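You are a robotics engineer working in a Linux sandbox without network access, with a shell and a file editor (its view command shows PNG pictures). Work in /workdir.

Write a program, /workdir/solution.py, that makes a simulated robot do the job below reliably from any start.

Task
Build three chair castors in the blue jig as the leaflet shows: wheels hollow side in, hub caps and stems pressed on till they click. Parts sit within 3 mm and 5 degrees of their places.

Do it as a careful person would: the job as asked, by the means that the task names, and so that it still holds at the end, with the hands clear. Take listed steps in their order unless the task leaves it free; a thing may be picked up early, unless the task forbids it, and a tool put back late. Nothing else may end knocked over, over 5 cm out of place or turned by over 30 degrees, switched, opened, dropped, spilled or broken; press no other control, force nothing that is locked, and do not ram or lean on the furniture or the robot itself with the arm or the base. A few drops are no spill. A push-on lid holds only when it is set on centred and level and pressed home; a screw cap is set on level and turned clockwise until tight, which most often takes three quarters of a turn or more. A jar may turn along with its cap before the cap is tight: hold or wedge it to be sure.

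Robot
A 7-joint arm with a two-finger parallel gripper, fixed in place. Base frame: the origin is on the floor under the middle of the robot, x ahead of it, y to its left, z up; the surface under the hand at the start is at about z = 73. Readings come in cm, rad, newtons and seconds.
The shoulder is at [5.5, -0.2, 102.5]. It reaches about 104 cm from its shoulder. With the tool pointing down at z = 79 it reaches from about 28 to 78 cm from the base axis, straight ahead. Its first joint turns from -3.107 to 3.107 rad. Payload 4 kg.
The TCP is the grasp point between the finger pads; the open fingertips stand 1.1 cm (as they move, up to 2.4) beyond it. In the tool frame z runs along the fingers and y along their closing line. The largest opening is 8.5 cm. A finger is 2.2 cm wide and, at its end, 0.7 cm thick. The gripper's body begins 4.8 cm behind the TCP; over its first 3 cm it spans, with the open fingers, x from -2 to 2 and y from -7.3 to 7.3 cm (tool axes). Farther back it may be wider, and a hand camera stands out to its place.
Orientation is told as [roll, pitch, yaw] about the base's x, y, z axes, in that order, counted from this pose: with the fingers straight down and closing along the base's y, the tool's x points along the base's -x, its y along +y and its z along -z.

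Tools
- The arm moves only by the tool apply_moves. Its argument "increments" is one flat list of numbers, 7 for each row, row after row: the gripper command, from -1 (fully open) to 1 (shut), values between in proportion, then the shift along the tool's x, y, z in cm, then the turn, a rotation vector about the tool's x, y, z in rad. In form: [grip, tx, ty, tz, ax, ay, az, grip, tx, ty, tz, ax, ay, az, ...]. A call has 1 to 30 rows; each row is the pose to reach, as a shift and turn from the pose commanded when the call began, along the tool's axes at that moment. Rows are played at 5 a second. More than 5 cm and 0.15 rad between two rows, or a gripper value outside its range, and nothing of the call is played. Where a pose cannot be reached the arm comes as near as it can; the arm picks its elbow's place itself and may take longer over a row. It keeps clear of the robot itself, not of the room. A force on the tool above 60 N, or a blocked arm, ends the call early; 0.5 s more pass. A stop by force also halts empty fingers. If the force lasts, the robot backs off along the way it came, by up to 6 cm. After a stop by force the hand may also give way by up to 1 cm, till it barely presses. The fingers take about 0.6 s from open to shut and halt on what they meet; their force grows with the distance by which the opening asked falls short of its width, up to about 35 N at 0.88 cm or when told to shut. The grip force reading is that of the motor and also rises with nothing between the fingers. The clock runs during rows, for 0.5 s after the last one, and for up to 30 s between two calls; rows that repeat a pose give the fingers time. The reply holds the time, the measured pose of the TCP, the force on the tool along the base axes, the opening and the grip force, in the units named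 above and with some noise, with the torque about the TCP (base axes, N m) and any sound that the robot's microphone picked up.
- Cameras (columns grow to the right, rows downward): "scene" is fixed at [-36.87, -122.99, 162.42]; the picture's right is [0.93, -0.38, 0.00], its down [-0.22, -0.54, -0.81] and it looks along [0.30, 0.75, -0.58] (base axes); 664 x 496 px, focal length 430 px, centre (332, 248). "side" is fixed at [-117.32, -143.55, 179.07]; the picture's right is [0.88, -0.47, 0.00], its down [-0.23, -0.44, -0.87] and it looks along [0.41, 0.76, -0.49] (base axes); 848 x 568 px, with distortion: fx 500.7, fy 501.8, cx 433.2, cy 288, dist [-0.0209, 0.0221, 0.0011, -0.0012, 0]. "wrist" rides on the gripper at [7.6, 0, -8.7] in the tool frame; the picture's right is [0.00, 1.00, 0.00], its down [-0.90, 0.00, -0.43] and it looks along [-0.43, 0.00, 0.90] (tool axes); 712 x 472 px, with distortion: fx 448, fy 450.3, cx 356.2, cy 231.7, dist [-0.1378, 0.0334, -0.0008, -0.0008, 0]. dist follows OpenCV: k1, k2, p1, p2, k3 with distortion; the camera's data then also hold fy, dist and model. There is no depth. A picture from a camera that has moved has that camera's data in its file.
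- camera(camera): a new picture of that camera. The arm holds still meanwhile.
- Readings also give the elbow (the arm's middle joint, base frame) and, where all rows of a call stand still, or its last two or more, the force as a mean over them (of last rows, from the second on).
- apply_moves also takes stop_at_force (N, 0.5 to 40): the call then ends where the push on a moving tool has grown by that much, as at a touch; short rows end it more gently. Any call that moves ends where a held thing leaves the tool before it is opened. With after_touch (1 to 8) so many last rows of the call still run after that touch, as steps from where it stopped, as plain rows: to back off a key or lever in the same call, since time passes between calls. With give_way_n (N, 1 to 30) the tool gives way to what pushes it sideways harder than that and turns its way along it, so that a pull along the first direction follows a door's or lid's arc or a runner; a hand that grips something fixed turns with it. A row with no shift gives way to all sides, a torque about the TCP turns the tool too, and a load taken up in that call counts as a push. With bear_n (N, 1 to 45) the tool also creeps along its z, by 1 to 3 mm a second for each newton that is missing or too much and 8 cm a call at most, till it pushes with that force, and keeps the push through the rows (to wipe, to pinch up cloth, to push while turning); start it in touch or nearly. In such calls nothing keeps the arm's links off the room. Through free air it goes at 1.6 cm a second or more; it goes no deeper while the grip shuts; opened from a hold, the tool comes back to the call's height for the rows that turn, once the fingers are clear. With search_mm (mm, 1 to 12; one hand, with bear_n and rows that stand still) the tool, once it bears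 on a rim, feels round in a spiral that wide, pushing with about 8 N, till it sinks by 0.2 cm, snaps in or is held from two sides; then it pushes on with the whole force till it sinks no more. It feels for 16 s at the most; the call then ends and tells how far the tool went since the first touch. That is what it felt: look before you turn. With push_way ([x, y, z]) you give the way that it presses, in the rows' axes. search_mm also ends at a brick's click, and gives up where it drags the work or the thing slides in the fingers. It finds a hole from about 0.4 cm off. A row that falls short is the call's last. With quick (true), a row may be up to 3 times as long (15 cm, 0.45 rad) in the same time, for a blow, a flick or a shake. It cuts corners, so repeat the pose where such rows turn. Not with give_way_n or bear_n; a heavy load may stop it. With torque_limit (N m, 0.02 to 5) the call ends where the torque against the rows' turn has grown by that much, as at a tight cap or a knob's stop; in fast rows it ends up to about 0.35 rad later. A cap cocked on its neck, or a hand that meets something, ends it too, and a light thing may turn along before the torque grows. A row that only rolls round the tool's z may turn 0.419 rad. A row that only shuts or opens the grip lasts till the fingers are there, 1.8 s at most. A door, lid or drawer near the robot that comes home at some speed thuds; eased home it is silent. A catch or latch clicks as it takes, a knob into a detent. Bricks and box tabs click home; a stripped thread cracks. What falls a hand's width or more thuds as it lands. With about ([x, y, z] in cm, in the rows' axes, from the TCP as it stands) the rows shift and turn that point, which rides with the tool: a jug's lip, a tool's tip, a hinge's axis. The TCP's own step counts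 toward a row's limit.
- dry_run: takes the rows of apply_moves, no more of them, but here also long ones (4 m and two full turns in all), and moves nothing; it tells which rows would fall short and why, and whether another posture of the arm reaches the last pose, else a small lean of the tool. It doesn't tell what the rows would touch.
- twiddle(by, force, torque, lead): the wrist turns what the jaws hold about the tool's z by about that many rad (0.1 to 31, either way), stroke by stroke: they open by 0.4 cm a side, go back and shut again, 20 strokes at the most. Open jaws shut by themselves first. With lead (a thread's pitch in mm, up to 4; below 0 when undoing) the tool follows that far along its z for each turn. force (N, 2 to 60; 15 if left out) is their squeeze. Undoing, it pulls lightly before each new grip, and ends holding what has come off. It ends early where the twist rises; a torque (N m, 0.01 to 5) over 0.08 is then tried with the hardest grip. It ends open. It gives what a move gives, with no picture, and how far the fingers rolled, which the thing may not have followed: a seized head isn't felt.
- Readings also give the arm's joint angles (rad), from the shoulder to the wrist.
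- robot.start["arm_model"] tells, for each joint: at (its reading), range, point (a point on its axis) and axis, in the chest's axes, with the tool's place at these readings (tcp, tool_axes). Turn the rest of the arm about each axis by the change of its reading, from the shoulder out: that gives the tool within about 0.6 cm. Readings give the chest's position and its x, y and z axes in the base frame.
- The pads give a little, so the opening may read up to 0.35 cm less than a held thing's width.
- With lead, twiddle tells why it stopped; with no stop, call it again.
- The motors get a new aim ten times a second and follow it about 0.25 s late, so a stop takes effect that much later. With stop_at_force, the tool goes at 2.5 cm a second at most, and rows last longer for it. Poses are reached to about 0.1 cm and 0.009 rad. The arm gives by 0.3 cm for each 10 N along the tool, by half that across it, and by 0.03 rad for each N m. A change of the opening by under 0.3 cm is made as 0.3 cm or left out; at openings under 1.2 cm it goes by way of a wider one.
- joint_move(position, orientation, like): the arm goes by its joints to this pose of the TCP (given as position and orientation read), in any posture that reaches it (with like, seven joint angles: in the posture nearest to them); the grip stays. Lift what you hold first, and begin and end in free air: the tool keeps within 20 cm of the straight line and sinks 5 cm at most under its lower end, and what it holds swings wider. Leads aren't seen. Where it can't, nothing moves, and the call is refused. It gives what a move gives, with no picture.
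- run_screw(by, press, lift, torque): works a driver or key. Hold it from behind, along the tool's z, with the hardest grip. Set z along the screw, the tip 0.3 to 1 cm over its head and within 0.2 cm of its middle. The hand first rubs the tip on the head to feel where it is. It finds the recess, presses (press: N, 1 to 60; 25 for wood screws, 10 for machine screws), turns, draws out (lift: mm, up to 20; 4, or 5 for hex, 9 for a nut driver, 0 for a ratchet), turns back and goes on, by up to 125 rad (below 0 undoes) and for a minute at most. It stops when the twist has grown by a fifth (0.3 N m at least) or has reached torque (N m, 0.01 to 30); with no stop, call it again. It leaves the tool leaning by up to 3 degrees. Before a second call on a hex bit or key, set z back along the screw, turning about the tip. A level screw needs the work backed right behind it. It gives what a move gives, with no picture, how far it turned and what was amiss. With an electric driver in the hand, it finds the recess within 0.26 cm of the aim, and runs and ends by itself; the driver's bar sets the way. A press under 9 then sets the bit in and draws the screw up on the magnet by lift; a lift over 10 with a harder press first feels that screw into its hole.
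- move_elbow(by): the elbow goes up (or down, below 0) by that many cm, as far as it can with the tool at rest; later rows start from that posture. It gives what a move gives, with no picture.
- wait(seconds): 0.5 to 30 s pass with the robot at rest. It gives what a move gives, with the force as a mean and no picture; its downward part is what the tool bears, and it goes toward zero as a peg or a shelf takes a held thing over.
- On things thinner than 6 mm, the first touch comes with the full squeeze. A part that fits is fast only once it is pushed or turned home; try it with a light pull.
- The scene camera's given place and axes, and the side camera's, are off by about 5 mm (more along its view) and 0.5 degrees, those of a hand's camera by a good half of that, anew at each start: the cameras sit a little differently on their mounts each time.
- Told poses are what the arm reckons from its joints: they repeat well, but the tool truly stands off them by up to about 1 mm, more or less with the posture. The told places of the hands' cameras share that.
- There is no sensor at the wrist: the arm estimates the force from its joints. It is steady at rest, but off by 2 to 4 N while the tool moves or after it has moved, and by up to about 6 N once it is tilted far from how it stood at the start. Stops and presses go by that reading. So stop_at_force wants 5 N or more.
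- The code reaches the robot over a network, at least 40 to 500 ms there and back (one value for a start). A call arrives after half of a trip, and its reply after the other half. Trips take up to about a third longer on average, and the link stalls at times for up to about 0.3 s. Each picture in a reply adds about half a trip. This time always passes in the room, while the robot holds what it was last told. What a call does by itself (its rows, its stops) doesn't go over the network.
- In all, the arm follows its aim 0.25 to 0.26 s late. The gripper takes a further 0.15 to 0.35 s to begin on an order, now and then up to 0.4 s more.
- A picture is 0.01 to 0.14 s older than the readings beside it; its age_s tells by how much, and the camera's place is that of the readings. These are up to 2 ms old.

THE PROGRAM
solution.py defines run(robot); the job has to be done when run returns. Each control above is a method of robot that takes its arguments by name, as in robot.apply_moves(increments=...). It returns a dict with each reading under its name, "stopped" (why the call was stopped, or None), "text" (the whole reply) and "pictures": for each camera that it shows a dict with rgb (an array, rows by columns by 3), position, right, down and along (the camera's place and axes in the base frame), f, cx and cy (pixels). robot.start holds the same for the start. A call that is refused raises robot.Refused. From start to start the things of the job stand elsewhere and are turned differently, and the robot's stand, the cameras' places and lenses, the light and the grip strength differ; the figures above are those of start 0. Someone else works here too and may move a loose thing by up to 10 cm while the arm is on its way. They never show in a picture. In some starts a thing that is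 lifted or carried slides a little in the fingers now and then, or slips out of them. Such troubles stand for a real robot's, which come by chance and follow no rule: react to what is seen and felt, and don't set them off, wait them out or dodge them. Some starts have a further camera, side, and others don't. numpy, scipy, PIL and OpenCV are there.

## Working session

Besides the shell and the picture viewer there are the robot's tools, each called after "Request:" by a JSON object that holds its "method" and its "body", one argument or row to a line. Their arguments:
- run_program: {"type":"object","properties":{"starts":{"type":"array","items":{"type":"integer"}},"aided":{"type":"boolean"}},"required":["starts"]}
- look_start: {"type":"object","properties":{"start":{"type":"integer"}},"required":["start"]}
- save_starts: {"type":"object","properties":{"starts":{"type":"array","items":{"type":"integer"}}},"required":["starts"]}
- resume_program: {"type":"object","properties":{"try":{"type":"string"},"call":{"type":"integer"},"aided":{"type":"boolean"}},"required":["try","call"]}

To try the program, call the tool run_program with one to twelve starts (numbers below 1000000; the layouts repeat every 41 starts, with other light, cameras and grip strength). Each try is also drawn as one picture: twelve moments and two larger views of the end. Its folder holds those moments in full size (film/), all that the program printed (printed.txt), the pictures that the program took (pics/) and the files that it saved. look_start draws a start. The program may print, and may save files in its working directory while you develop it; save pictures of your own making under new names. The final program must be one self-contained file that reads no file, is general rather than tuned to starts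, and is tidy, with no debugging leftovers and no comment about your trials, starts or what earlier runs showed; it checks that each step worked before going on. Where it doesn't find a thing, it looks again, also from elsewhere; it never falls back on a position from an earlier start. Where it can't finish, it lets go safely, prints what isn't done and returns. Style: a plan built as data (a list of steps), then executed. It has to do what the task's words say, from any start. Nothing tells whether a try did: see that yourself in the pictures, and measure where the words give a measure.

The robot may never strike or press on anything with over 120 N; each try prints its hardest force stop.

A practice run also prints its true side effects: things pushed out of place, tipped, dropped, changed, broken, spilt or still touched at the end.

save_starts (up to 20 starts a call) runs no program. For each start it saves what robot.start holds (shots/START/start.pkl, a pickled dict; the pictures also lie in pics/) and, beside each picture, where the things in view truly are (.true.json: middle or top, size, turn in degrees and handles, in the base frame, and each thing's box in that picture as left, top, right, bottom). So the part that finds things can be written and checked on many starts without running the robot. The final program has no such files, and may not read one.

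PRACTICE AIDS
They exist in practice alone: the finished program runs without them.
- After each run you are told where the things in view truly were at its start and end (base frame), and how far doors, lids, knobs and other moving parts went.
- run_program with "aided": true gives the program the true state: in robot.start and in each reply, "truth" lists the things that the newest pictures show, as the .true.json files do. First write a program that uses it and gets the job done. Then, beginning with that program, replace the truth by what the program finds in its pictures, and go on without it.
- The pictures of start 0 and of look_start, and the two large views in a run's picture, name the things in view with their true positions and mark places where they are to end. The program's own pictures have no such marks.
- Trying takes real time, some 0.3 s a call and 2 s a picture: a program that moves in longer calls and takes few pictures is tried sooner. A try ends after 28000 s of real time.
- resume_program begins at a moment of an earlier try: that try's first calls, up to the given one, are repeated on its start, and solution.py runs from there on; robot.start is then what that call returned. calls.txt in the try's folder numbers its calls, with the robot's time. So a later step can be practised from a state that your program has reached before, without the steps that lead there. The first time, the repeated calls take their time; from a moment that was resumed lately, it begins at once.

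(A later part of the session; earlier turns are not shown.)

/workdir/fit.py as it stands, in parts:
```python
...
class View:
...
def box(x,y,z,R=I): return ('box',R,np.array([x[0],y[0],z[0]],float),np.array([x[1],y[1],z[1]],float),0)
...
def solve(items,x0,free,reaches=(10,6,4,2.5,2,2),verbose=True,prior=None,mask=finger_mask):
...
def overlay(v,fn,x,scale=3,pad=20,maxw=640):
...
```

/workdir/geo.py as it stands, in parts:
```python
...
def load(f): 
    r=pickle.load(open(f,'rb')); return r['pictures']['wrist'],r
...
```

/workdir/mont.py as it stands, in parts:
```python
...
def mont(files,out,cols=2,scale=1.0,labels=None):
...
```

Request:
{"method": "run_program", "body": {
  "starts": [0,1,2,4,6,7,8,10,13,15,17,19]
}}

```text
start 0: the program ran to its end; ended at 59 s after 32 calls; force stops 0; side effects: none; picture: runs/005_start0/film.png
truly, at the start (base frame, cm): 
truly, at the end (base frame, cm): 
(-1.3000000000000007, array([ 42.4, -30.8]), np.float64(0.0))
[ 0.05  0.03 -0.02] [ 0.     0.003 -0.004] 0.7 [-1.044, 0.48, -0.574, 1.316, 0.258, 1.421, 0.48] [-0.2, -0.9, 0.7]
[ 0.02  0.03 -0.04] [ 0.     0.003 -0.006] 0.72 [-1.038, 0.642, -0.503, 1.682, 0.375, 0.915, 0.384] [-0.9, -0.7, 1.3]
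[ 0.04 -0.03  0.09] [ 0.    -0.003  0.   ] -0.87 [-0.778, 0.562, -0.119, 1.653, 0.075, 0.929, -0.937] [-0.5, -0.8, 1.2]
[-0.    0.02  0.03] [-0.    -0.003 -0.002] 2.28 [-1.255, 0.768, -0.93, 1.616, 0.672, 1.105, 1.712] [-1.3, -0.6, 0.6]
[-0.01 -0.03  0.  ] [ 0.002 -0.002 -0.002] -2.45 [-0.489, 0.616, 0.319, 1.653, -0.234, 0.911, -2.246] [-0.3, -0.8, 0.6]
[ 0.01 -0.07 -0.03] [-0.     0.002  0.002] 0.94 [-0.951, 1.068, -0.271, 0.103, 0.26, 1.974, 0.923] [-1.1, -0.2, 1.1]
[-0.    0.02 -0.01] [-0.001  0.004  0.   ] 0.22 [-0.614, 0.269, -0.51, 1.59, 0.136, 1.321, 0.086] [-0.5, -1.1, 1.3]
[-0.04 -0.01 -0.04] [ 0.002  0.004 -0.002] 1.06 [-1.211, 0.885, -0.319, 1.122, 0.271, 1.176, 0.895] [-1.0, 0.1, 1.3]
[35.39, -52.79, 86.38] [0.0, -0.004, 3.141] 8.52 [ 43.09 -52.85  95.19]
[35.39, -52.79, 86.38] [0.0, -0.004, 3.141] 8.52 [ 43.09 -52.85  95.2 ]
-0.4 6.0 [35.39, -52.79, 86.38] [0.0, -0.004, 3.141]
0.3 3.0 [35.39, -52.79, 86.38] [0.0, -0.004, 3.141]
0.8 0.84 [35.38, -52.79, 86.38] [0.0, -0.004, 3.141]

start 1: the program ran to its end; ended at 46 s after 31 calls; force stops 0; side effects: none; picture: runs/005_start1/film.png
truly, at the start (base frame, cm): 
truly, at the end (base frame, cm): 
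(-1.422035217285158, array([ 32.50001221, -48.29999695]), np.float64(-0.7853981633974483))
[ 0.01 -0.07  0.03] [ 0.001  0.001 -0.002] 0.28 [-1.293, 0.66, -0.494, 0.995, 0.295, 1.55, 0.098] [-2.2, 2.0, 1.0]
[-0.07 -0.01  0.  ] [ 0.001  0.001 -0.003] 0.29 [-1.326, 0.768, -0.449, 1.408, 0.356, 1.047, 0.019] [-1.0, 1.3, 1.1]
[-0.01 -0.07  0.01] [-0.003 -0.003 -0.   ] -1.29 [-1.089, 0.71, -0.04, 1.361, 0.028, 1.068, -1.312] [-1.0, 2.1, 0.6]
[-0.06 -0.04 -0.01] [-0.004 -0.004 -0.002] 1.86 [-1.492, 0.867, -0.826, 1.337, 0.642, 1.206, 1.405] [-0.6, 1.3, 1.4]
[-0.01 -0.01 -0.02] [ 0.002 -0.001 -0.006] -2.47 [-0.925, 0.757, 0.251, 1.353, -0.199, 1.058, -2.325] [-3.2, 1.8, 0.0]
[ 0.56  0.72 -0.87] [-0.    -0.003 -0.122] 0.59 [-1.379, 1.096, -0.209, 0.065, 0.201, 1.981, 0.456] [-1.6, 1.8, 2.0]
[ 4.15 -3.26 -0.86] [ 0.     0.    -0.124] -0.12 [-0.761, 0.796, -0.276, 0.717, 0.195, 1.644, -0.328] [-2.3, -0.1, 0.8]
[ 1.42  1.49 -0.83] [ 0.003 -0.003 -0.124] 0.68 [-1.581, 0.826, -0.264, 1.258, 0.215, 1.084, 0.387] [-2.2, 0.3, 1.7]
[13.42, -57.42, 85.57] [-0.002, 0.002, 2.232] 8.51 [ 18.06 -63.44  94.4 ]
[13.42, -57.42, 85.57] [-0.002, 0.002, 2.232] 8.51 [ 18.06 -63.44  94.4 ]
-0.4 5.99 [13.42, -57.42, 85.57] [-0.002, 0.002, 2.232]
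0.3 3.0 [13.42, -57.42, 85.57] [-0.002, 0.002, 2.232]
0.8 0.85 [13.42, -57.42, 85.57] [-0.002, 0.002, 2.232]

start 2: the program ran to its end; ended at 50 s after 31 calls; force stops 0; side effects: none; picture: runs/005_start2/film.png
truly, at the start (base frame, cm): 
truly, at the end (base frame, cm): 
(2.55786437988281, array([ 21.2       , -56.40000153]), np.float64(-0.7853981633974483))
[-0.03  0.01 -0.05] [-0.003  0.003 -0.004] 0.52 [-1.485, 0.749, -0.476, 0.827, 0.321, 1.621, 0.351] [-1.4, 0.9, 0.0]
[-0.11  0.04 -0.11] [-0.003 -0.     0.002] 0.53 [-1.546, 0.838, -0.449, 1.269, 0.368, 1.114, 0.283] [-1.4, -0.7, 0.2]
[-0.04 -0.01 -0.02] [ 0.001 -0.001 -0.   ] -1.05 [-1.34, 0.784, -0.072, 1.215, 0.054, 1.145, -1.087] [-3.0, -0.5, -0.2]
[-0.05  0.   -0.04] [0.003 0.    0.   ] 2.1 [-1.679, 0.935, -0.817, 1.18, 0.656, 1.285, 1.686] [-2.3, -0.7, 1.0]
[-0.05  0.01 -0.03] [-0.004  0.001  0.001] -2.63 [-1.147, 0.834, 0.314, 1.204, -0.253, 1.138, -2.456] [-1.6, 0.8, 0.6]
[ 4.63  5.43 -5.82] [-5.000e-03 -1.000e-03 -1.022e+00] 0.77 [-1.485, 1.178, -0.033, 0.038, 0.035, 1.922, -0.323] [0.5, 1.4, -0.8]
[-25.74 -25.78  -5.96] [-0.009 -0.003 -1.023] 0.13 [-1.473, 1.18, 0.0, 0.038, 0.003, 1.915, -0.333] [-2.3, -0.7, 0.4]
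[-28.53  18.12  -6.08] [-0.007 -0.003 -1.024] 0.86 [-2.189, 0.902, -0.017, 1.251, 0.012, 0.981, 0.361] [-0.7, 1.1, -0.2]
[-27.82, -48.9, 80.33] [0.0, 0.007, 1.332] 8.51 [-29.59 -56.25  89.18]
[-27.82, -48.9, 80.33] [0.0, 0.007, 1.332] 8.51 [-29.59 -56.25  89.18]
-0.4 6.03 [-27.82, -48.9, 80.33] [0.0, 0.007, 1.332]
0.3 3.03 [-27.82, -48.9, 80.33] [0.0, 0.007, 1.332]
0.8 0.85 [-27.82, -48.9, 80.33] [0.0, 0.007, 1.332]

start 4: the program ran to its end; ended at 60 s after 31 calls; force stops 0; side effects: none; picture: runs/005_start4/film.png
truly, at the start (base frame, cm): 
truly, at the end (base frame, cm): 
(0.516493225097653, array([ 33.16507568, -46.17080383]), np.float64(-0.773053080164386))
[ 0.09 -0.01  0.07] [-0.003 -0.     0.003] 0.26 [-1.328, 0.637, -0.604, 1.068, 0.347, 1.527, 0.035] [-0.2, 0.5, -0.8]
[ 0.05 -0.02  0.04] [-0.003 -0.     0.001] 0.27 [-1.354, 0.757, -0.543, 1.471, 0.429, 1.03, -0.061] [-0.7, 0.8, -0.7]
[-0.01 -0.03  0.1 ] [-0.002 -0.005 -0.002] -1.31 [-1.122, 0.681, -0.148, 1.426, 0.105, 1.037, -1.393] [-0.2, 0.3, -1.9]
[0.01 0.01 0.07] [-0.002 -0.005  0.002] 1.84 [-1.52, 0.874, -0.925, 1.398, 0.71, 1.215, 1.325] [1.6, -0.1, -1.7]
[ 0.02 -0.01  0.03] [-0.004 -0.004 -0.002] -2.49 [-0.934, 0.717, 0.168, 1.422, -0.133, 1.009, -2.386] [1.7, 0.0, -0.8]
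[ 0.04 -0.06 -0.05] [-0.004 -0.001  0.003] 0.59 [-1.408, 1.0, -0.361, 0.272, 0.318, 1.881, 0.538] [0.1, -0.7, -0.4]
[ 0.03 -0.    0.06] [ 0.     0.    -0.001] -0.15 [-0.85, 0.632, -0.461, 1.037, 0.267, 1.529, -0.318] [1.4, -0.9, -0.9]
[-0.04 -0.06 -0.04] [ 0.001 -0.001 -0.001] 0.68 [-1.662, 0.829, -0.405, 1.265, 0.33, 1.112, 0.454] [1.3, 0.4, -0.1]
[12.8, -57.07, 86.39] [0.0, 0.0, 2.368] 8.52 [ 18.21 -62.4   95.2 ]
[12.79, -57.07, 86.39] [0.0, 0.0, 2.368] 8.52 [ 18.21 -62.4   95.2 ]
-0.4 6.01 [12.79, -57.07, 86.39] [0.0, 0.0, 2.368]
0.3 3.0 [12.79, -57.07, 86.39] [0.0, 0.0, 2.368]
0.8 0.85 [12.79, -57.07, 86.39] [0.0, 0.0, 2.368]

start 6: the program ran to its end; ended at 54 s after 32 calls; force stops 0; side effects: none; picture: runs/005_start6/film.png
truly, at the start (base frame, cm): 
truly, at the end (base frame, cm): 
(0.4999999999999982, array([ 56.6, -20.8]), np.float64(0.0))
[ 0.   -0.06 -0.06] [ 0.     0.002 -0.004] 0.39 [-0.433, 0.604, -0.087, 1.028, 0.049, 1.513, 0.354] [0.2, 0.4, -0.9]
[-0.01  0.03  0.  ] [ 0.     0.002 -0.004] 0.4 [-0.457, 0.714, -0.101, 1.433, 0.079, 1.0, 0.335] [0.7, 0.2, -0.3]
[-0.01  0.02  0.  ] [-0.     0.003  0.   ] -1.19 [-0.208, 0.712, 0.314, 1.384, -0.229, 1.086, -1.012] [0.8, -0.2, -0.9]
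[-0.05  0.01 -0.02] [-0.004  0.002  0.002] 1.97 [-0.651, 0.761, -0.471, 1.356, 0.361, 1.11, 1.703] [0.7, 0.3, -0.7]
[-0.04  0.02 -0.01] [-0.003  0.002  0.   ] -2.76 [-0.007, 0.824, 0.71, 1.379, -0.548, 1.14, -2.356] [0.1, -0.1, -0.6]
[-0.15  2.13 -1.76] [-0.002 -0.003 -0.306] 0.68 [-0.654, 1.11, 0.14, 0.049, -0.136, 1.979, 0.356] [1.4, 0.3, -0.2]
[13.07  0.15 -1.86] [-0.002 -0.003 -0.306] -0.02 [0.047, 1.018, 0.223, 0.265, -0.195, 1.862, -0.291] [0.9, -0.1, -0.5]
[ 0.25  4.9  -1.85] [-0.    -0.003 -0.306] 0.78 [-0.602, 0.82, 0.216, 1.285, -0.183, 1.052, 0.538] [1.5, -0.5, -0.1]
[49.89, -37.85, 84.58] [0.002, 0.003, 2.836] 8.51 [ 57.21 -40.13  93.43]
[49.89, -37.85, 84.58] [0.002, 0.003, 2.836] 8.51 [ 57.2  -40.13  93.43]
-0.4 6.0 [49.89, -37.85, 84.58] [0.002, 0.003, 2.836]
0.3 3.0 [49.89, -37.85, 84.58] [0.002, 0.003, 2.836]
0.8 0.84 [49.89, -37.85, 84.58] [0.002, 0.003, 2.836]

start 7: the program ran to its end; ended at 53 s after 32 calls; force stops 0; side effects: none; picture: runs/005_start7/film.png
truly, at the start (base frame, cm): 
truly, at the end (base frame, cm): 
(-0.6999954223632816, array([ 57.19998779, -21.        ]), np.float64(0.0))
[ 0.05 -0.02 -0.04] [0.004 0.    0.002] 0.39 [-0.407, 0.62, -0.033, 0.998, 0.016, 1.527, 0.38] [0.4, -0.2, -0.1]
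[-0.02  0.05 -0.01] [0.004 0.001 0.001] 0.4 [-0.417, 0.723, -0.031, 1.408, 0.021, 1.012, 0.384] [0.4, -0.3, -0.8]
[ 0.02 -0.02  0.01] [0.004 0.002 0.   ] -1.19 [-0.178, 0.73, 0.379, 1.36, -0.283, 1.107, -0.976] [-0.5, -0.8, -0.4]
[ 0.03  0.02 -0.03] [ 0.004  0.002 -0.002] 1.97 [-0.62, 0.766, -0.414, 1.325, 0.311, 1.117, 1.744] [0.0, -1.2, -0.2]
[-0.04  0.08  0.02] [-0.001 -0.     0.   ] -2.76 [0.01, 0.85, 0.764, 1.354, -0.597, 1.171, -2.332] [0.1, -1.5, -0.1]
[-0.23  2.7  -2.25] [ 0.003 -0.005 -0.388] 0.68 [-0.646, 1.121, 0.251, 0.042, -0.251, 1.979, 0.269] [0.2, -0.6, 0.9]
[13.17 -7.92 -2.4 ] [-0.001 -0.007 -0.389] -0.02 [-0.101, 1.155, -1.117, 0.019, 1.112, 1.97, -0.305] [-0.4, -0.8, 0.2]
[-2.64 -1.11 -2.56] [ 0.001 -0.007 -0.389] 0.77 [-1.269, 1.208, -1.25, 1.138, 1.105, 1.443, -0.171] [-0.4, -0.5, -0.9]
[47.58, -44.1, 83.86] [0.0, 0.007, 2.753] 8.53 [ 54.59 -47.01  92.7 ]
[47.58, -44.09, 83.86] [0.0, 0.007, 2.753] 8.53 [ 54.58 -47.01  92.7 ]
-0.4 6.01 [47.58, -44.09, 83.86] [0.0, 0.007, 2.753]
0.3 3.0 [47.58, -44.09, 83.86] [0.0, 0.007, 2.753]
0.8 0.84 [47.59, -44.09, 83.86] [0.0, 0.007, 2.753]

start 8: the program ran to its end; ended at 55 s after 32 calls; force stops 0; side effects: none; picture: runs/005_start8/film.png
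truly, at the start (base frame, cm): 
truly, at the end (base frame, cm): 
(-1.4999954223632823, array([ 47.39998779, -16.        ]), np.float64(0.0))
[0.   0.05 0.06] [-0.002  0.005  0.001] 0.37 [-0.752, 0.403, -0.583, 1.428, 0.223, 1.381, 0.164] [-0.1, -0.6, -1.7]
[-0.05  0.12  0.02] [ 0.     0.002 -0.002] 0.38 [-0.723, 0.576, -0.506, 1.806, 0.36, 0.852, 0.042] [-1.4, 0.0, 0.7]
[0.01 0.01 0.09] [ 0.004 -0.002  0.001] -1.21 [-0.429, 0.501, -0.093, 1.765, 0.052, 0.88, -1.255] [-0.6, -2.7, -0.2]
[-0.04  0.05  0.03] [-0.    -0.002 -0.   ] 1.95 [-0.951, 0.691, -0.911, 1.737, 0.627, 1.03, 1.384] [-1.2, -0.4, -1.2]
[-0.02  0.03  0.01] [ 0.    -0.002  0.002] -2.78 [-0.122, 0.559, 0.356, 1.768, -0.248, 0.855, -2.548] [-2.0, -0.8, -0.8]
[ 0.02 -0.02 -0.02] [-0.002 -0.     0.002] 0.71 [-0.859, 0.709, -0.353, 0.871, 0.227, 1.592, 0.593] [-0.6, -0.1, -0.1]
[-0.06  0.    0.09] [-0.002  0.    -0.   ] -0.14 [-0.201, 0.37, -0.489, 1.452, 0.176, 1.365, -0.297] [-0.7, -0.8, -0.3]
[-0.07  0.01 -0.06] [ 0.     0.002 -0.   ] 0.84 [-1.03, 0.688, -0.319, 1.529, 0.246, 0.965, 0.639] [-1.8, -1.2, -0.9]
[40.36, -37.98, 86.39] [0.002, 0.0, 3.142] 8.52 [ 47.99 -37.91  95.21]
[40.36, -37.98, 86.38] [0.002, 0.0, 3.142] 8.52 [ 47.99 -37.9   95.21]
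-0.4 6.0 [40.36, -37.98, 86.38] [0.002, 0.0, -3.142]
0.3 3.0 [40.36, -37.98, 86.38] [0.002, 0.0, 3.142]
0.8 0.84 [40.36, -37.98, 86.38] [0.002, 0.0, 3.142]

start 10: the program ran to its end; ended at 49 s after 32 calls; force stops 0; side effects: none; picture: runs/005_start10/film.png
truly, at the start (base frame, cm): 
truly, at the end (base frame, cm): 
(0.5000000000000018, array([ 51.4, -26.8]), np.float64(0.0))
[-0.03 -0.01  0.01] [-0.002  0.004 -0.   ] 0.53 [-0.815, 0.607, -0.567, 1.11, 0.314, 1.508, 0.314] [0.0, 1.3, -0.4]
[-0.04 -0.   -0.02] [-0.002  0.004 -0.002] 0.54 [-0.841, 0.738, -0.511, 1.497, 0.401, 1.012, 0.225] [0.4, -1.9, -1.7]
[-0.01 -0.04  0.  ] [-0.    -0.002 -0.002] -1.04 [-0.604, 0.663, -0.124, 1.461, 0.087, 1.021, -1.112] [-0.5, -0.5, -0.7]
[-0.05 -0.05  0.03] [ 0.     0.002 -0.001] 2.11 [-1.014, 0.855, -0.908, 1.424, 0.693, 1.199, 1.59] [-1.2, -0.5, -1.9]
[-0.05  0.02 -0.01] [-0.004 -0.     0.003] -2.62 [-0.346, 0.712, 0.309, 1.457, -0.234, 1.005, -2.431] [2.6, 0.2, -0.6]
[-0.23  2.11 -1.79] [-0.    -0.003 -0.304] 0.8 [-0.782, 1.124, -0.237, 0.031, 0.232, 1.984, 0.469] [-0.5, -0.7, -2.2]
[13.04  0.1  -1.8 ] [-0.    -0.002 -0.308] 0.1 [-0.154, 0.791, -0.216, 0.749, 0.154, 1.611, -0.3] [2.2, -2.2, -2.6]
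[ 0.26  4.92 -1.75] [ 0.002 -0.002 -0.308] 0.9 [-0.951, 0.841, -0.194, 1.248, 0.162, 1.066, 0.435] [1.1, 1.1, -0.6]
[44.68, -43.86, 84.67] [-0.002, 0.003, 2.834] 8.51 [ 51.91 -46.19  93.48]
[44.68, -43.86, 84.66] [-0.002, 0.002, 2.834] 8.51 [ 51.91 -46.19  93.47]
-0.4 5.92 [44.65, -43.87, 84.57] [-0.002, 0.002, 2.834]
0.3 3.01 [44.65, -43.86, 84.57] [-0.002, 0.002, 2.834]
0.8 0.83 [44.65, -43.87, 84.57] [-0.002, 0.002, 2.834]

start 13: the program ran to its end; ended at 51 s after 31 calls; force stops 0; side effects: none; picture: runs/005_start13/film.png
truly, at the start (base frame, cm): 
truly, at the end (base frame, cm): 
(0.10148620605468928, array([ 28.10081787, -50.8617157 ]), np.float64(-0.8066714941850013))
[-0.02 -0.03 -0.08] [ 0.001 -0.004  0.   ] 0.35 [-1.389, 0.67, -0.506, 0.983, 0.302, 1.552, 0.168] [-0.3, 1.1, -0.4]
[-0.06  0.03 -0.06] [ 0.002 -0.002 -0.003] 0.36 [-1.431, 0.78, -0.469, 1.395, 0.37, 1.054, 0.086] [0.1, -0.3, -1.4]
[-0.04 -0.03  0.01] [ 0.004 -0.    -0.001] -1.22 [-1.201, 0.723, -0.077, 1.339, 0.056, 1.087, -1.262] [-0.9, 0.3, -0.4]
[-0.01 -0.06 -0.08] [-0.001 -0.001  0.002] 1.93 [-1.58, 0.881, -0.833, 1.314, 0.653, 1.222, 1.48] [1.4, 0.2, -0.6]
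[-0.08 -0.08 -0.01] [-0.001  0.001 -0.005] -2.79 [-0.979, 0.775, 0.332, 1.335, -0.262, 1.075, -2.604] [1.7, 0.7, -0.3]
[ 1.51  1.73 -2.06] [-0.001 -0.003 -0.338] 0.65 [-1.436, 1.121, -0.152, 0.049, 0.145, 1.972, 0.283] [2.3, 0.5, -1.3]
[  5.21 -12.4   -2.16] [-0.006 -0.004 -0.338] -0.05 [-0.806, 1.119, 1.264, 0.04, -1.243, 2.004, -0.295] [-1.0, 1.4, -0.6]
[-0.42  1.53 -2.27] [-0.003 -0.004 -0.338] 0.74 [-1.052, 1.117, 1.218, 1.243, -1.028, 1.415, 1.026] [1.2, 0.5, 0.6]
[6.95, -59.5, 84.14] [-0.002, 0.007, 1.997] 8.53 [ 10.12 -66.44  93.02]
[6.95, -59.5, 84.13] [-0.002, 0.007, 1.997] 8.53 [ 10.12 -66.44  93.01]
-0.4 6.05 [6.95, -59.5, 84.13] [-0.002, 0.007, 1.997]
0.3 3.05 [6.95, -59.5, 84.13] [-0.002, 0.007, 1.997]
0.8 0.84 [6.95, -59.5, 84.13] [-0.002, 0.007, 1.997]

start 15: the program ran to its end; ended at 58 s after 32 calls; force stops 0; side effects: none; picture: runs/005_start15/film.png
truly, at the start (base frame, cm): 
truly, at the end (base frame, cm): 
(-1.5, array([ 47.2, -16.2]), np.float64(0.0))
[ 0.02 -0.05  0.08] [ 0.002  0.002 -0.001] 0.37 [-0.496, 0.349, -0.175, 1.442, 0.059, 1.358, 0.319] [0.0, -0.1, 0.3]
[0.05 0.05 0.03] [ 0.002  0.002 -0.002] 0.38 [-0.51, 0.525, -0.178, 1.815, 0.12, 0.813, 0.271] [0.2, -0.7, 0.6]
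[0.04 0.02 0.01] [ 0.004 -0.004  0.003] -1.2 [-0.195, 0.497, 0.251, 1.78, -0.161, 0.881, -1.047] [0.1, -0.1, 0.5]
[0.05 0.02 0.08] [ 0.002 -0.004  0.004] 1.95 [-0.777, 0.579, -0.585, 1.745, 0.382, 0.932, 1.609] [-2.2, 1.2, -2.2]
[0.02 0.02 0.01] [ 0.002 -0.     0.   ] -2.78 [0.082, 0.616, 0.686, 1.777, -0.478, 0.922, -2.334] [-1.2, 2.5, -0.3]
[ 0.   -0.04  0.  ] [ 0.    -0.002  0.004] 0.72 [-0.726, 0.682, -0.007, 0.883, 0.003, 1.576, 0.723] [-2.4, 0.4, 2.2]
[-0.06  0.07  0.07] [-0.001 -0.002  0.002] -0.13 [-0.002, 0.33, -0.19, 1.47, 0.065, 1.347, -0.19] [-0.1, -0.6, 1.7]
[-0.03 -0.01 -0.02] [ 0.    -0.002  0.002] 0.84 [-0.862, 0.66, -0.03, 1.538, 0.021, 0.944, 0.829] [0.5, -0.9, 1.6]
[40.18, -38.2, 86.39] [0.001, 0.002, -3.14] 8.52 [ 47.77 -38.15  95.23]
[40.18, -38.2, 86.39] [0.001, 0.002, -3.14] 8.52 [ 47.77 -38.15  95.23]
-0.4 5.92 [40.18, -38.2, 86.39] [0.001, 0.002, -3.14]
0.3 3.0 [40.18, -38.2, 86.39] [0.001, 0.002, -3.14]
0.8 0.85 [40.18, -38.2, 86.39] [0.001, 0.002, -3.14]

start 17: the program ran to its end; ended at 59 s after 32 calls; force stops 0; side effects: none; picture: runs/005_start17/film.png
truly, at the start (base frame, cm): 
truly, at the end (base frame, cm): axle pin middle [67.8, -12.7, 76.0], turned 90.0 degrees; castor wheel middle [38.1, -39.6, 73.9], turned -136.0 degrees; castor wheel middle [35.7, -7.9, 73.9], turned -86.0 degrees; castor body middle [56.4, -12.6, 74.0], turned -83.0 degrees; axle pin middle [63.8, -41.3, 76.0], turned -62.0 degrees; castor wheel middle [65.8, -33.2, 73.9], turned -69.0 degrees; castor wheel middle [35.6, 2.0, 73.9], turned -88.0 degrees; castor body middle [59.1, -20.2, 74.0], turned -92.0 degrees; axle pin middle [44.6, -56.0, 76.0], turned -171.0 degrees; castor wheel middle [66.0, -3.0, 73.9],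 turned 96.0 degrees; castor body middle [49.8, -41.8, 74.0], turned -94.0 degrees; hub cap middle [36.5, -53.7, 73.5], turned -98.0 degrees; castor stem middle [36.7, -21.0, 74.6], turned -90.0 degrees; hub cap middle [56.7, -35.7, 73.5], turned 13.0 degrees; castor stem middle [36.7, -25.5, 74.6], turned -90.0 degrees; hub cap middle [58.9, -28.8, 73.5], turned -157.0 degrees
(-1.3000000000000007, array([ 47.2, -26.4]), np.float64(0.0))
[0.   0.   0.02] [-0.002  0.002 -0.002] 0.57 [-0.937, 0.527, -0.649, 1.267, 0.314, 1.449, 0.316] [-1.2, 1.3, -2.3]
[0.   0.01 0.07] [-0.003  0.002 -0.004] 0.58 [-0.955, 0.688, -0.602, 1.639, 0.457, 0.96, 0.188] [0.2, -0.8, 0.1]
[0.02 0.   0.04] [ 0.002 -0.005 -0.004] -1.01 [-0.686, 0.592, -0.183, 1.606, 0.12, 0.951, -1.11] [-0.1, 0.2, 1.3]
[-0.02  0.05  0.07] [-0.    -0.003 -0.   ] 2.15 [-1.127, 0.813, -0.979, 1.573, 0.719, 1.15, 1.559] [-1.3, -0.2, 1.3]
[0.03 0.05 0.03] [-0.    -0.002 -0.002] -2.58 [-0.405, 0.635, 0.248, 1.6, -0.183, 0.929, -2.428] [-0.7, -0.3, 0.3]
[-0.04 -0.04  0.02] [0.002 0.    0.002] 0.84 [-0.878, 1.021, -0.367, 0.223, 0.328, 1.911, 0.794] [-0.6, -0.3, -0.2]
[-0.03  0.01  0.04] [ 0.002 -0.    -0.   ] 0.1 [-0.482, 0.372, -0.55, 1.464, 0.194, 1.361, -0.079] [1.4, 0.1, 1.9]
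[-0.03 -0.01 -0.07] [0.004 0.    0.   ] 0.96 [-1.15, 0.871, -0.403, 1.178, 0.332, 1.157, 0.744] [0.5, -1.5, -1.0]
[40.19, -48.37, 86.37] [-0.002, 0.0, 3.142] 8.51 [ 47.83 -48.36  95.17]
[40.19, -48.37, 86.37] [-0.002, 0.0, 3.142] 8.51 [ 47.83 -48.36  95.18]
-0.4 5.92 [40.19, -48.37, 86.37] [-0.002, 0.0, 3.142]
0.3 3.0 [40.19, -48.37, 86.37] [-0.002, 0.0, 3.142]
0.8 0.85 [40.19, -48.38, 86.37] [-0.002, 0.0, 3.142]

start 19: the program ran to its end; ended at 49 s after 32 calls; force stops 0; side effects: none; picture: runs/005_start19/film.png
truly, at the start (base frame, cm): 
truly, at the end (base frame, cm): 
(0.05533523559570419, array([ 22.70001221, -44.7       ]), np.float64(-0.7853981633974483))
[-0.06 -0.04 -0.04] [-0.001 -0.001 -0.001] 0.42 [-1.436, 0.447, -0.36, 1.321, 0.155, 1.4, 0.297] [0.6, -1.0, 0.0]
[-0.    0.02 -0.01] [-0.001 -0.001 -0.003] 0.44 [-1.429, 0.602, -0.311, 1.696, 0.229, 0.878, 0.236] [1.9, -1.3, -0.1]
[-0.05 -0.01  0.03] [-0.004  0.    -0.001] -1.15 [-1.138, 0.555, 0.105, 1.66, -0.066, 0.927, -1.091] [2.0, -0.7, -1.1]
[-0.05  0.02 -0.04] [-0.006  0.    -0.004] 2.01 [-1.658, 0.679, -0.707, 1.628, 0.504, 1.018, 1.573] [2.6, -2.3, -2.6]
[-0.08 -0.   -0.04] [-0.001 -0.004 -0.002] -2.72 [-0.864, 0.649, 0.546, 1.655, -0.401, 0.949, -2.372] [1.3, -1.0, 0.3]
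[-0.08  0.02  0.05] [ 0.001 -0.002 -0.   ] 0.74 [-1.574, 0.829, -0.155, 0.607, 0.112, 1.709, 0.7] [2.9, -1.0, -1.7]
[-0.02  0.    0.01] [ 0.001 -0.002 -0.002] -0.05 [-0.927, 0.382, -0.278, 1.403, 0.103, 1.367, -0.14] [-0.3, -0.8, -0.4]
[-0.08 -0.   -0.03] [ 0.001 -0.003 -0.002] 0.85 [-1.724, 0.752, -0.143, 1.361, 0.11, 1.038, 0.775] [2.4, 1.1, -1.1]
[2.15, -55.29, 86.42] [-0.002, 0.001, 2.354] 8.5 [  7.51 -60.74  95.21]
[2.15, -55.29, 86.4] [-0.002, 0.001, 2.354] 8.5 [  7.51 -60.74  95.2 ]
-0.4 5.98 [2.15, -55.29, 86.41] [-0.002, 0.001, 2.354]
0.3 3.01 [2.15, -55.29, 86.41] [-0.002, 0.001, 2.354]
0.8 0.84 [2.15, -55.29, 86.41] [-0.002, 0.001, 2.354]
```

```bash
cd /workdir; cat > m_fing.py <<'E'
from fit import *; from geo import load; import pickle,mont
J=pickle.load(open('jig.pkl','rb')); M=np.array([J[f'm{i}'] for i in range(6)])
s_,c_=0.4305,np.sqrt(1-.4305**2)
N=np.array([[0,1,0],[-c_,0,-s_],[-s_,0,c_]]).T; T=np.array([7.635,0,-8.81])
ims=[]
for k,w in enumerate((8.52,6.0,3.0,0.84)):
    v=View(load(f'runs/005_start0/f{k}.pkl')[0]); Rt=v.ax0@N.T; tt=v.pos0-Rt@T
    def fn(x):
        return [box((x['x']-x['hw'],x['x']+x['hw']),(x['y']+s*x['w']/2+min(0,s*x['t']),x['y']+s*x['w']/2+max(0,s*x['t'])),(x['tip']-x['L'],x['tip'])) for s in (-1,1)],Rt,tt,M
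    tip=1.1+np.sqrt(5.75**2-(3.7-(8.5-w)/2)**2)-4.4
    x,_=solve([(v,fn)],dict(x=0.,y=0.,hw=1.1,w=w,t=.7,tip=tip,L=3.75),['x','y','tip','t','L'],(10,8,6,4,3,2),verbose=False,mask=None,prior=dict(x=.1,y=.1,tip=.1,t=.1,L=.1))
    print(w,round(tip,3),{k:round(float(v),3) for k,v in x.items()})
    ims.append(overlay(v,fn,x,maxw=940 if k<2 else 500,pad=40))
mont.mont(ims,'v/a.png',2)
E
python3 m_fing.py
```

```text
8.52 1.093 {'x': 0.014, 'y': 0.021, 'hw': 1.1, 'w': 8.52, 't': 0.654, 'tip': 1.015, 'L': 3.743}
6.0 1.902 {'x': 0.035, 'y': 0.013, 'hw': 1.1, 'w': 6.0, 't': 0.654, 'tip': 1.768, 'L': 3.725}
3.0 2.371 {'x': 0.072, 'y': 0.007, 'hw': 1.1, 'w': 3.0, 't': 0.651, 'tip': 2.211, 'L': 3.756}
0.84 2.449 {'x': 0.04, 'y': 0.011, 'hw': 1.1, 'w': 0.84, 't': 0.662, 'tip': 2.37, 'L': 3.801}
```

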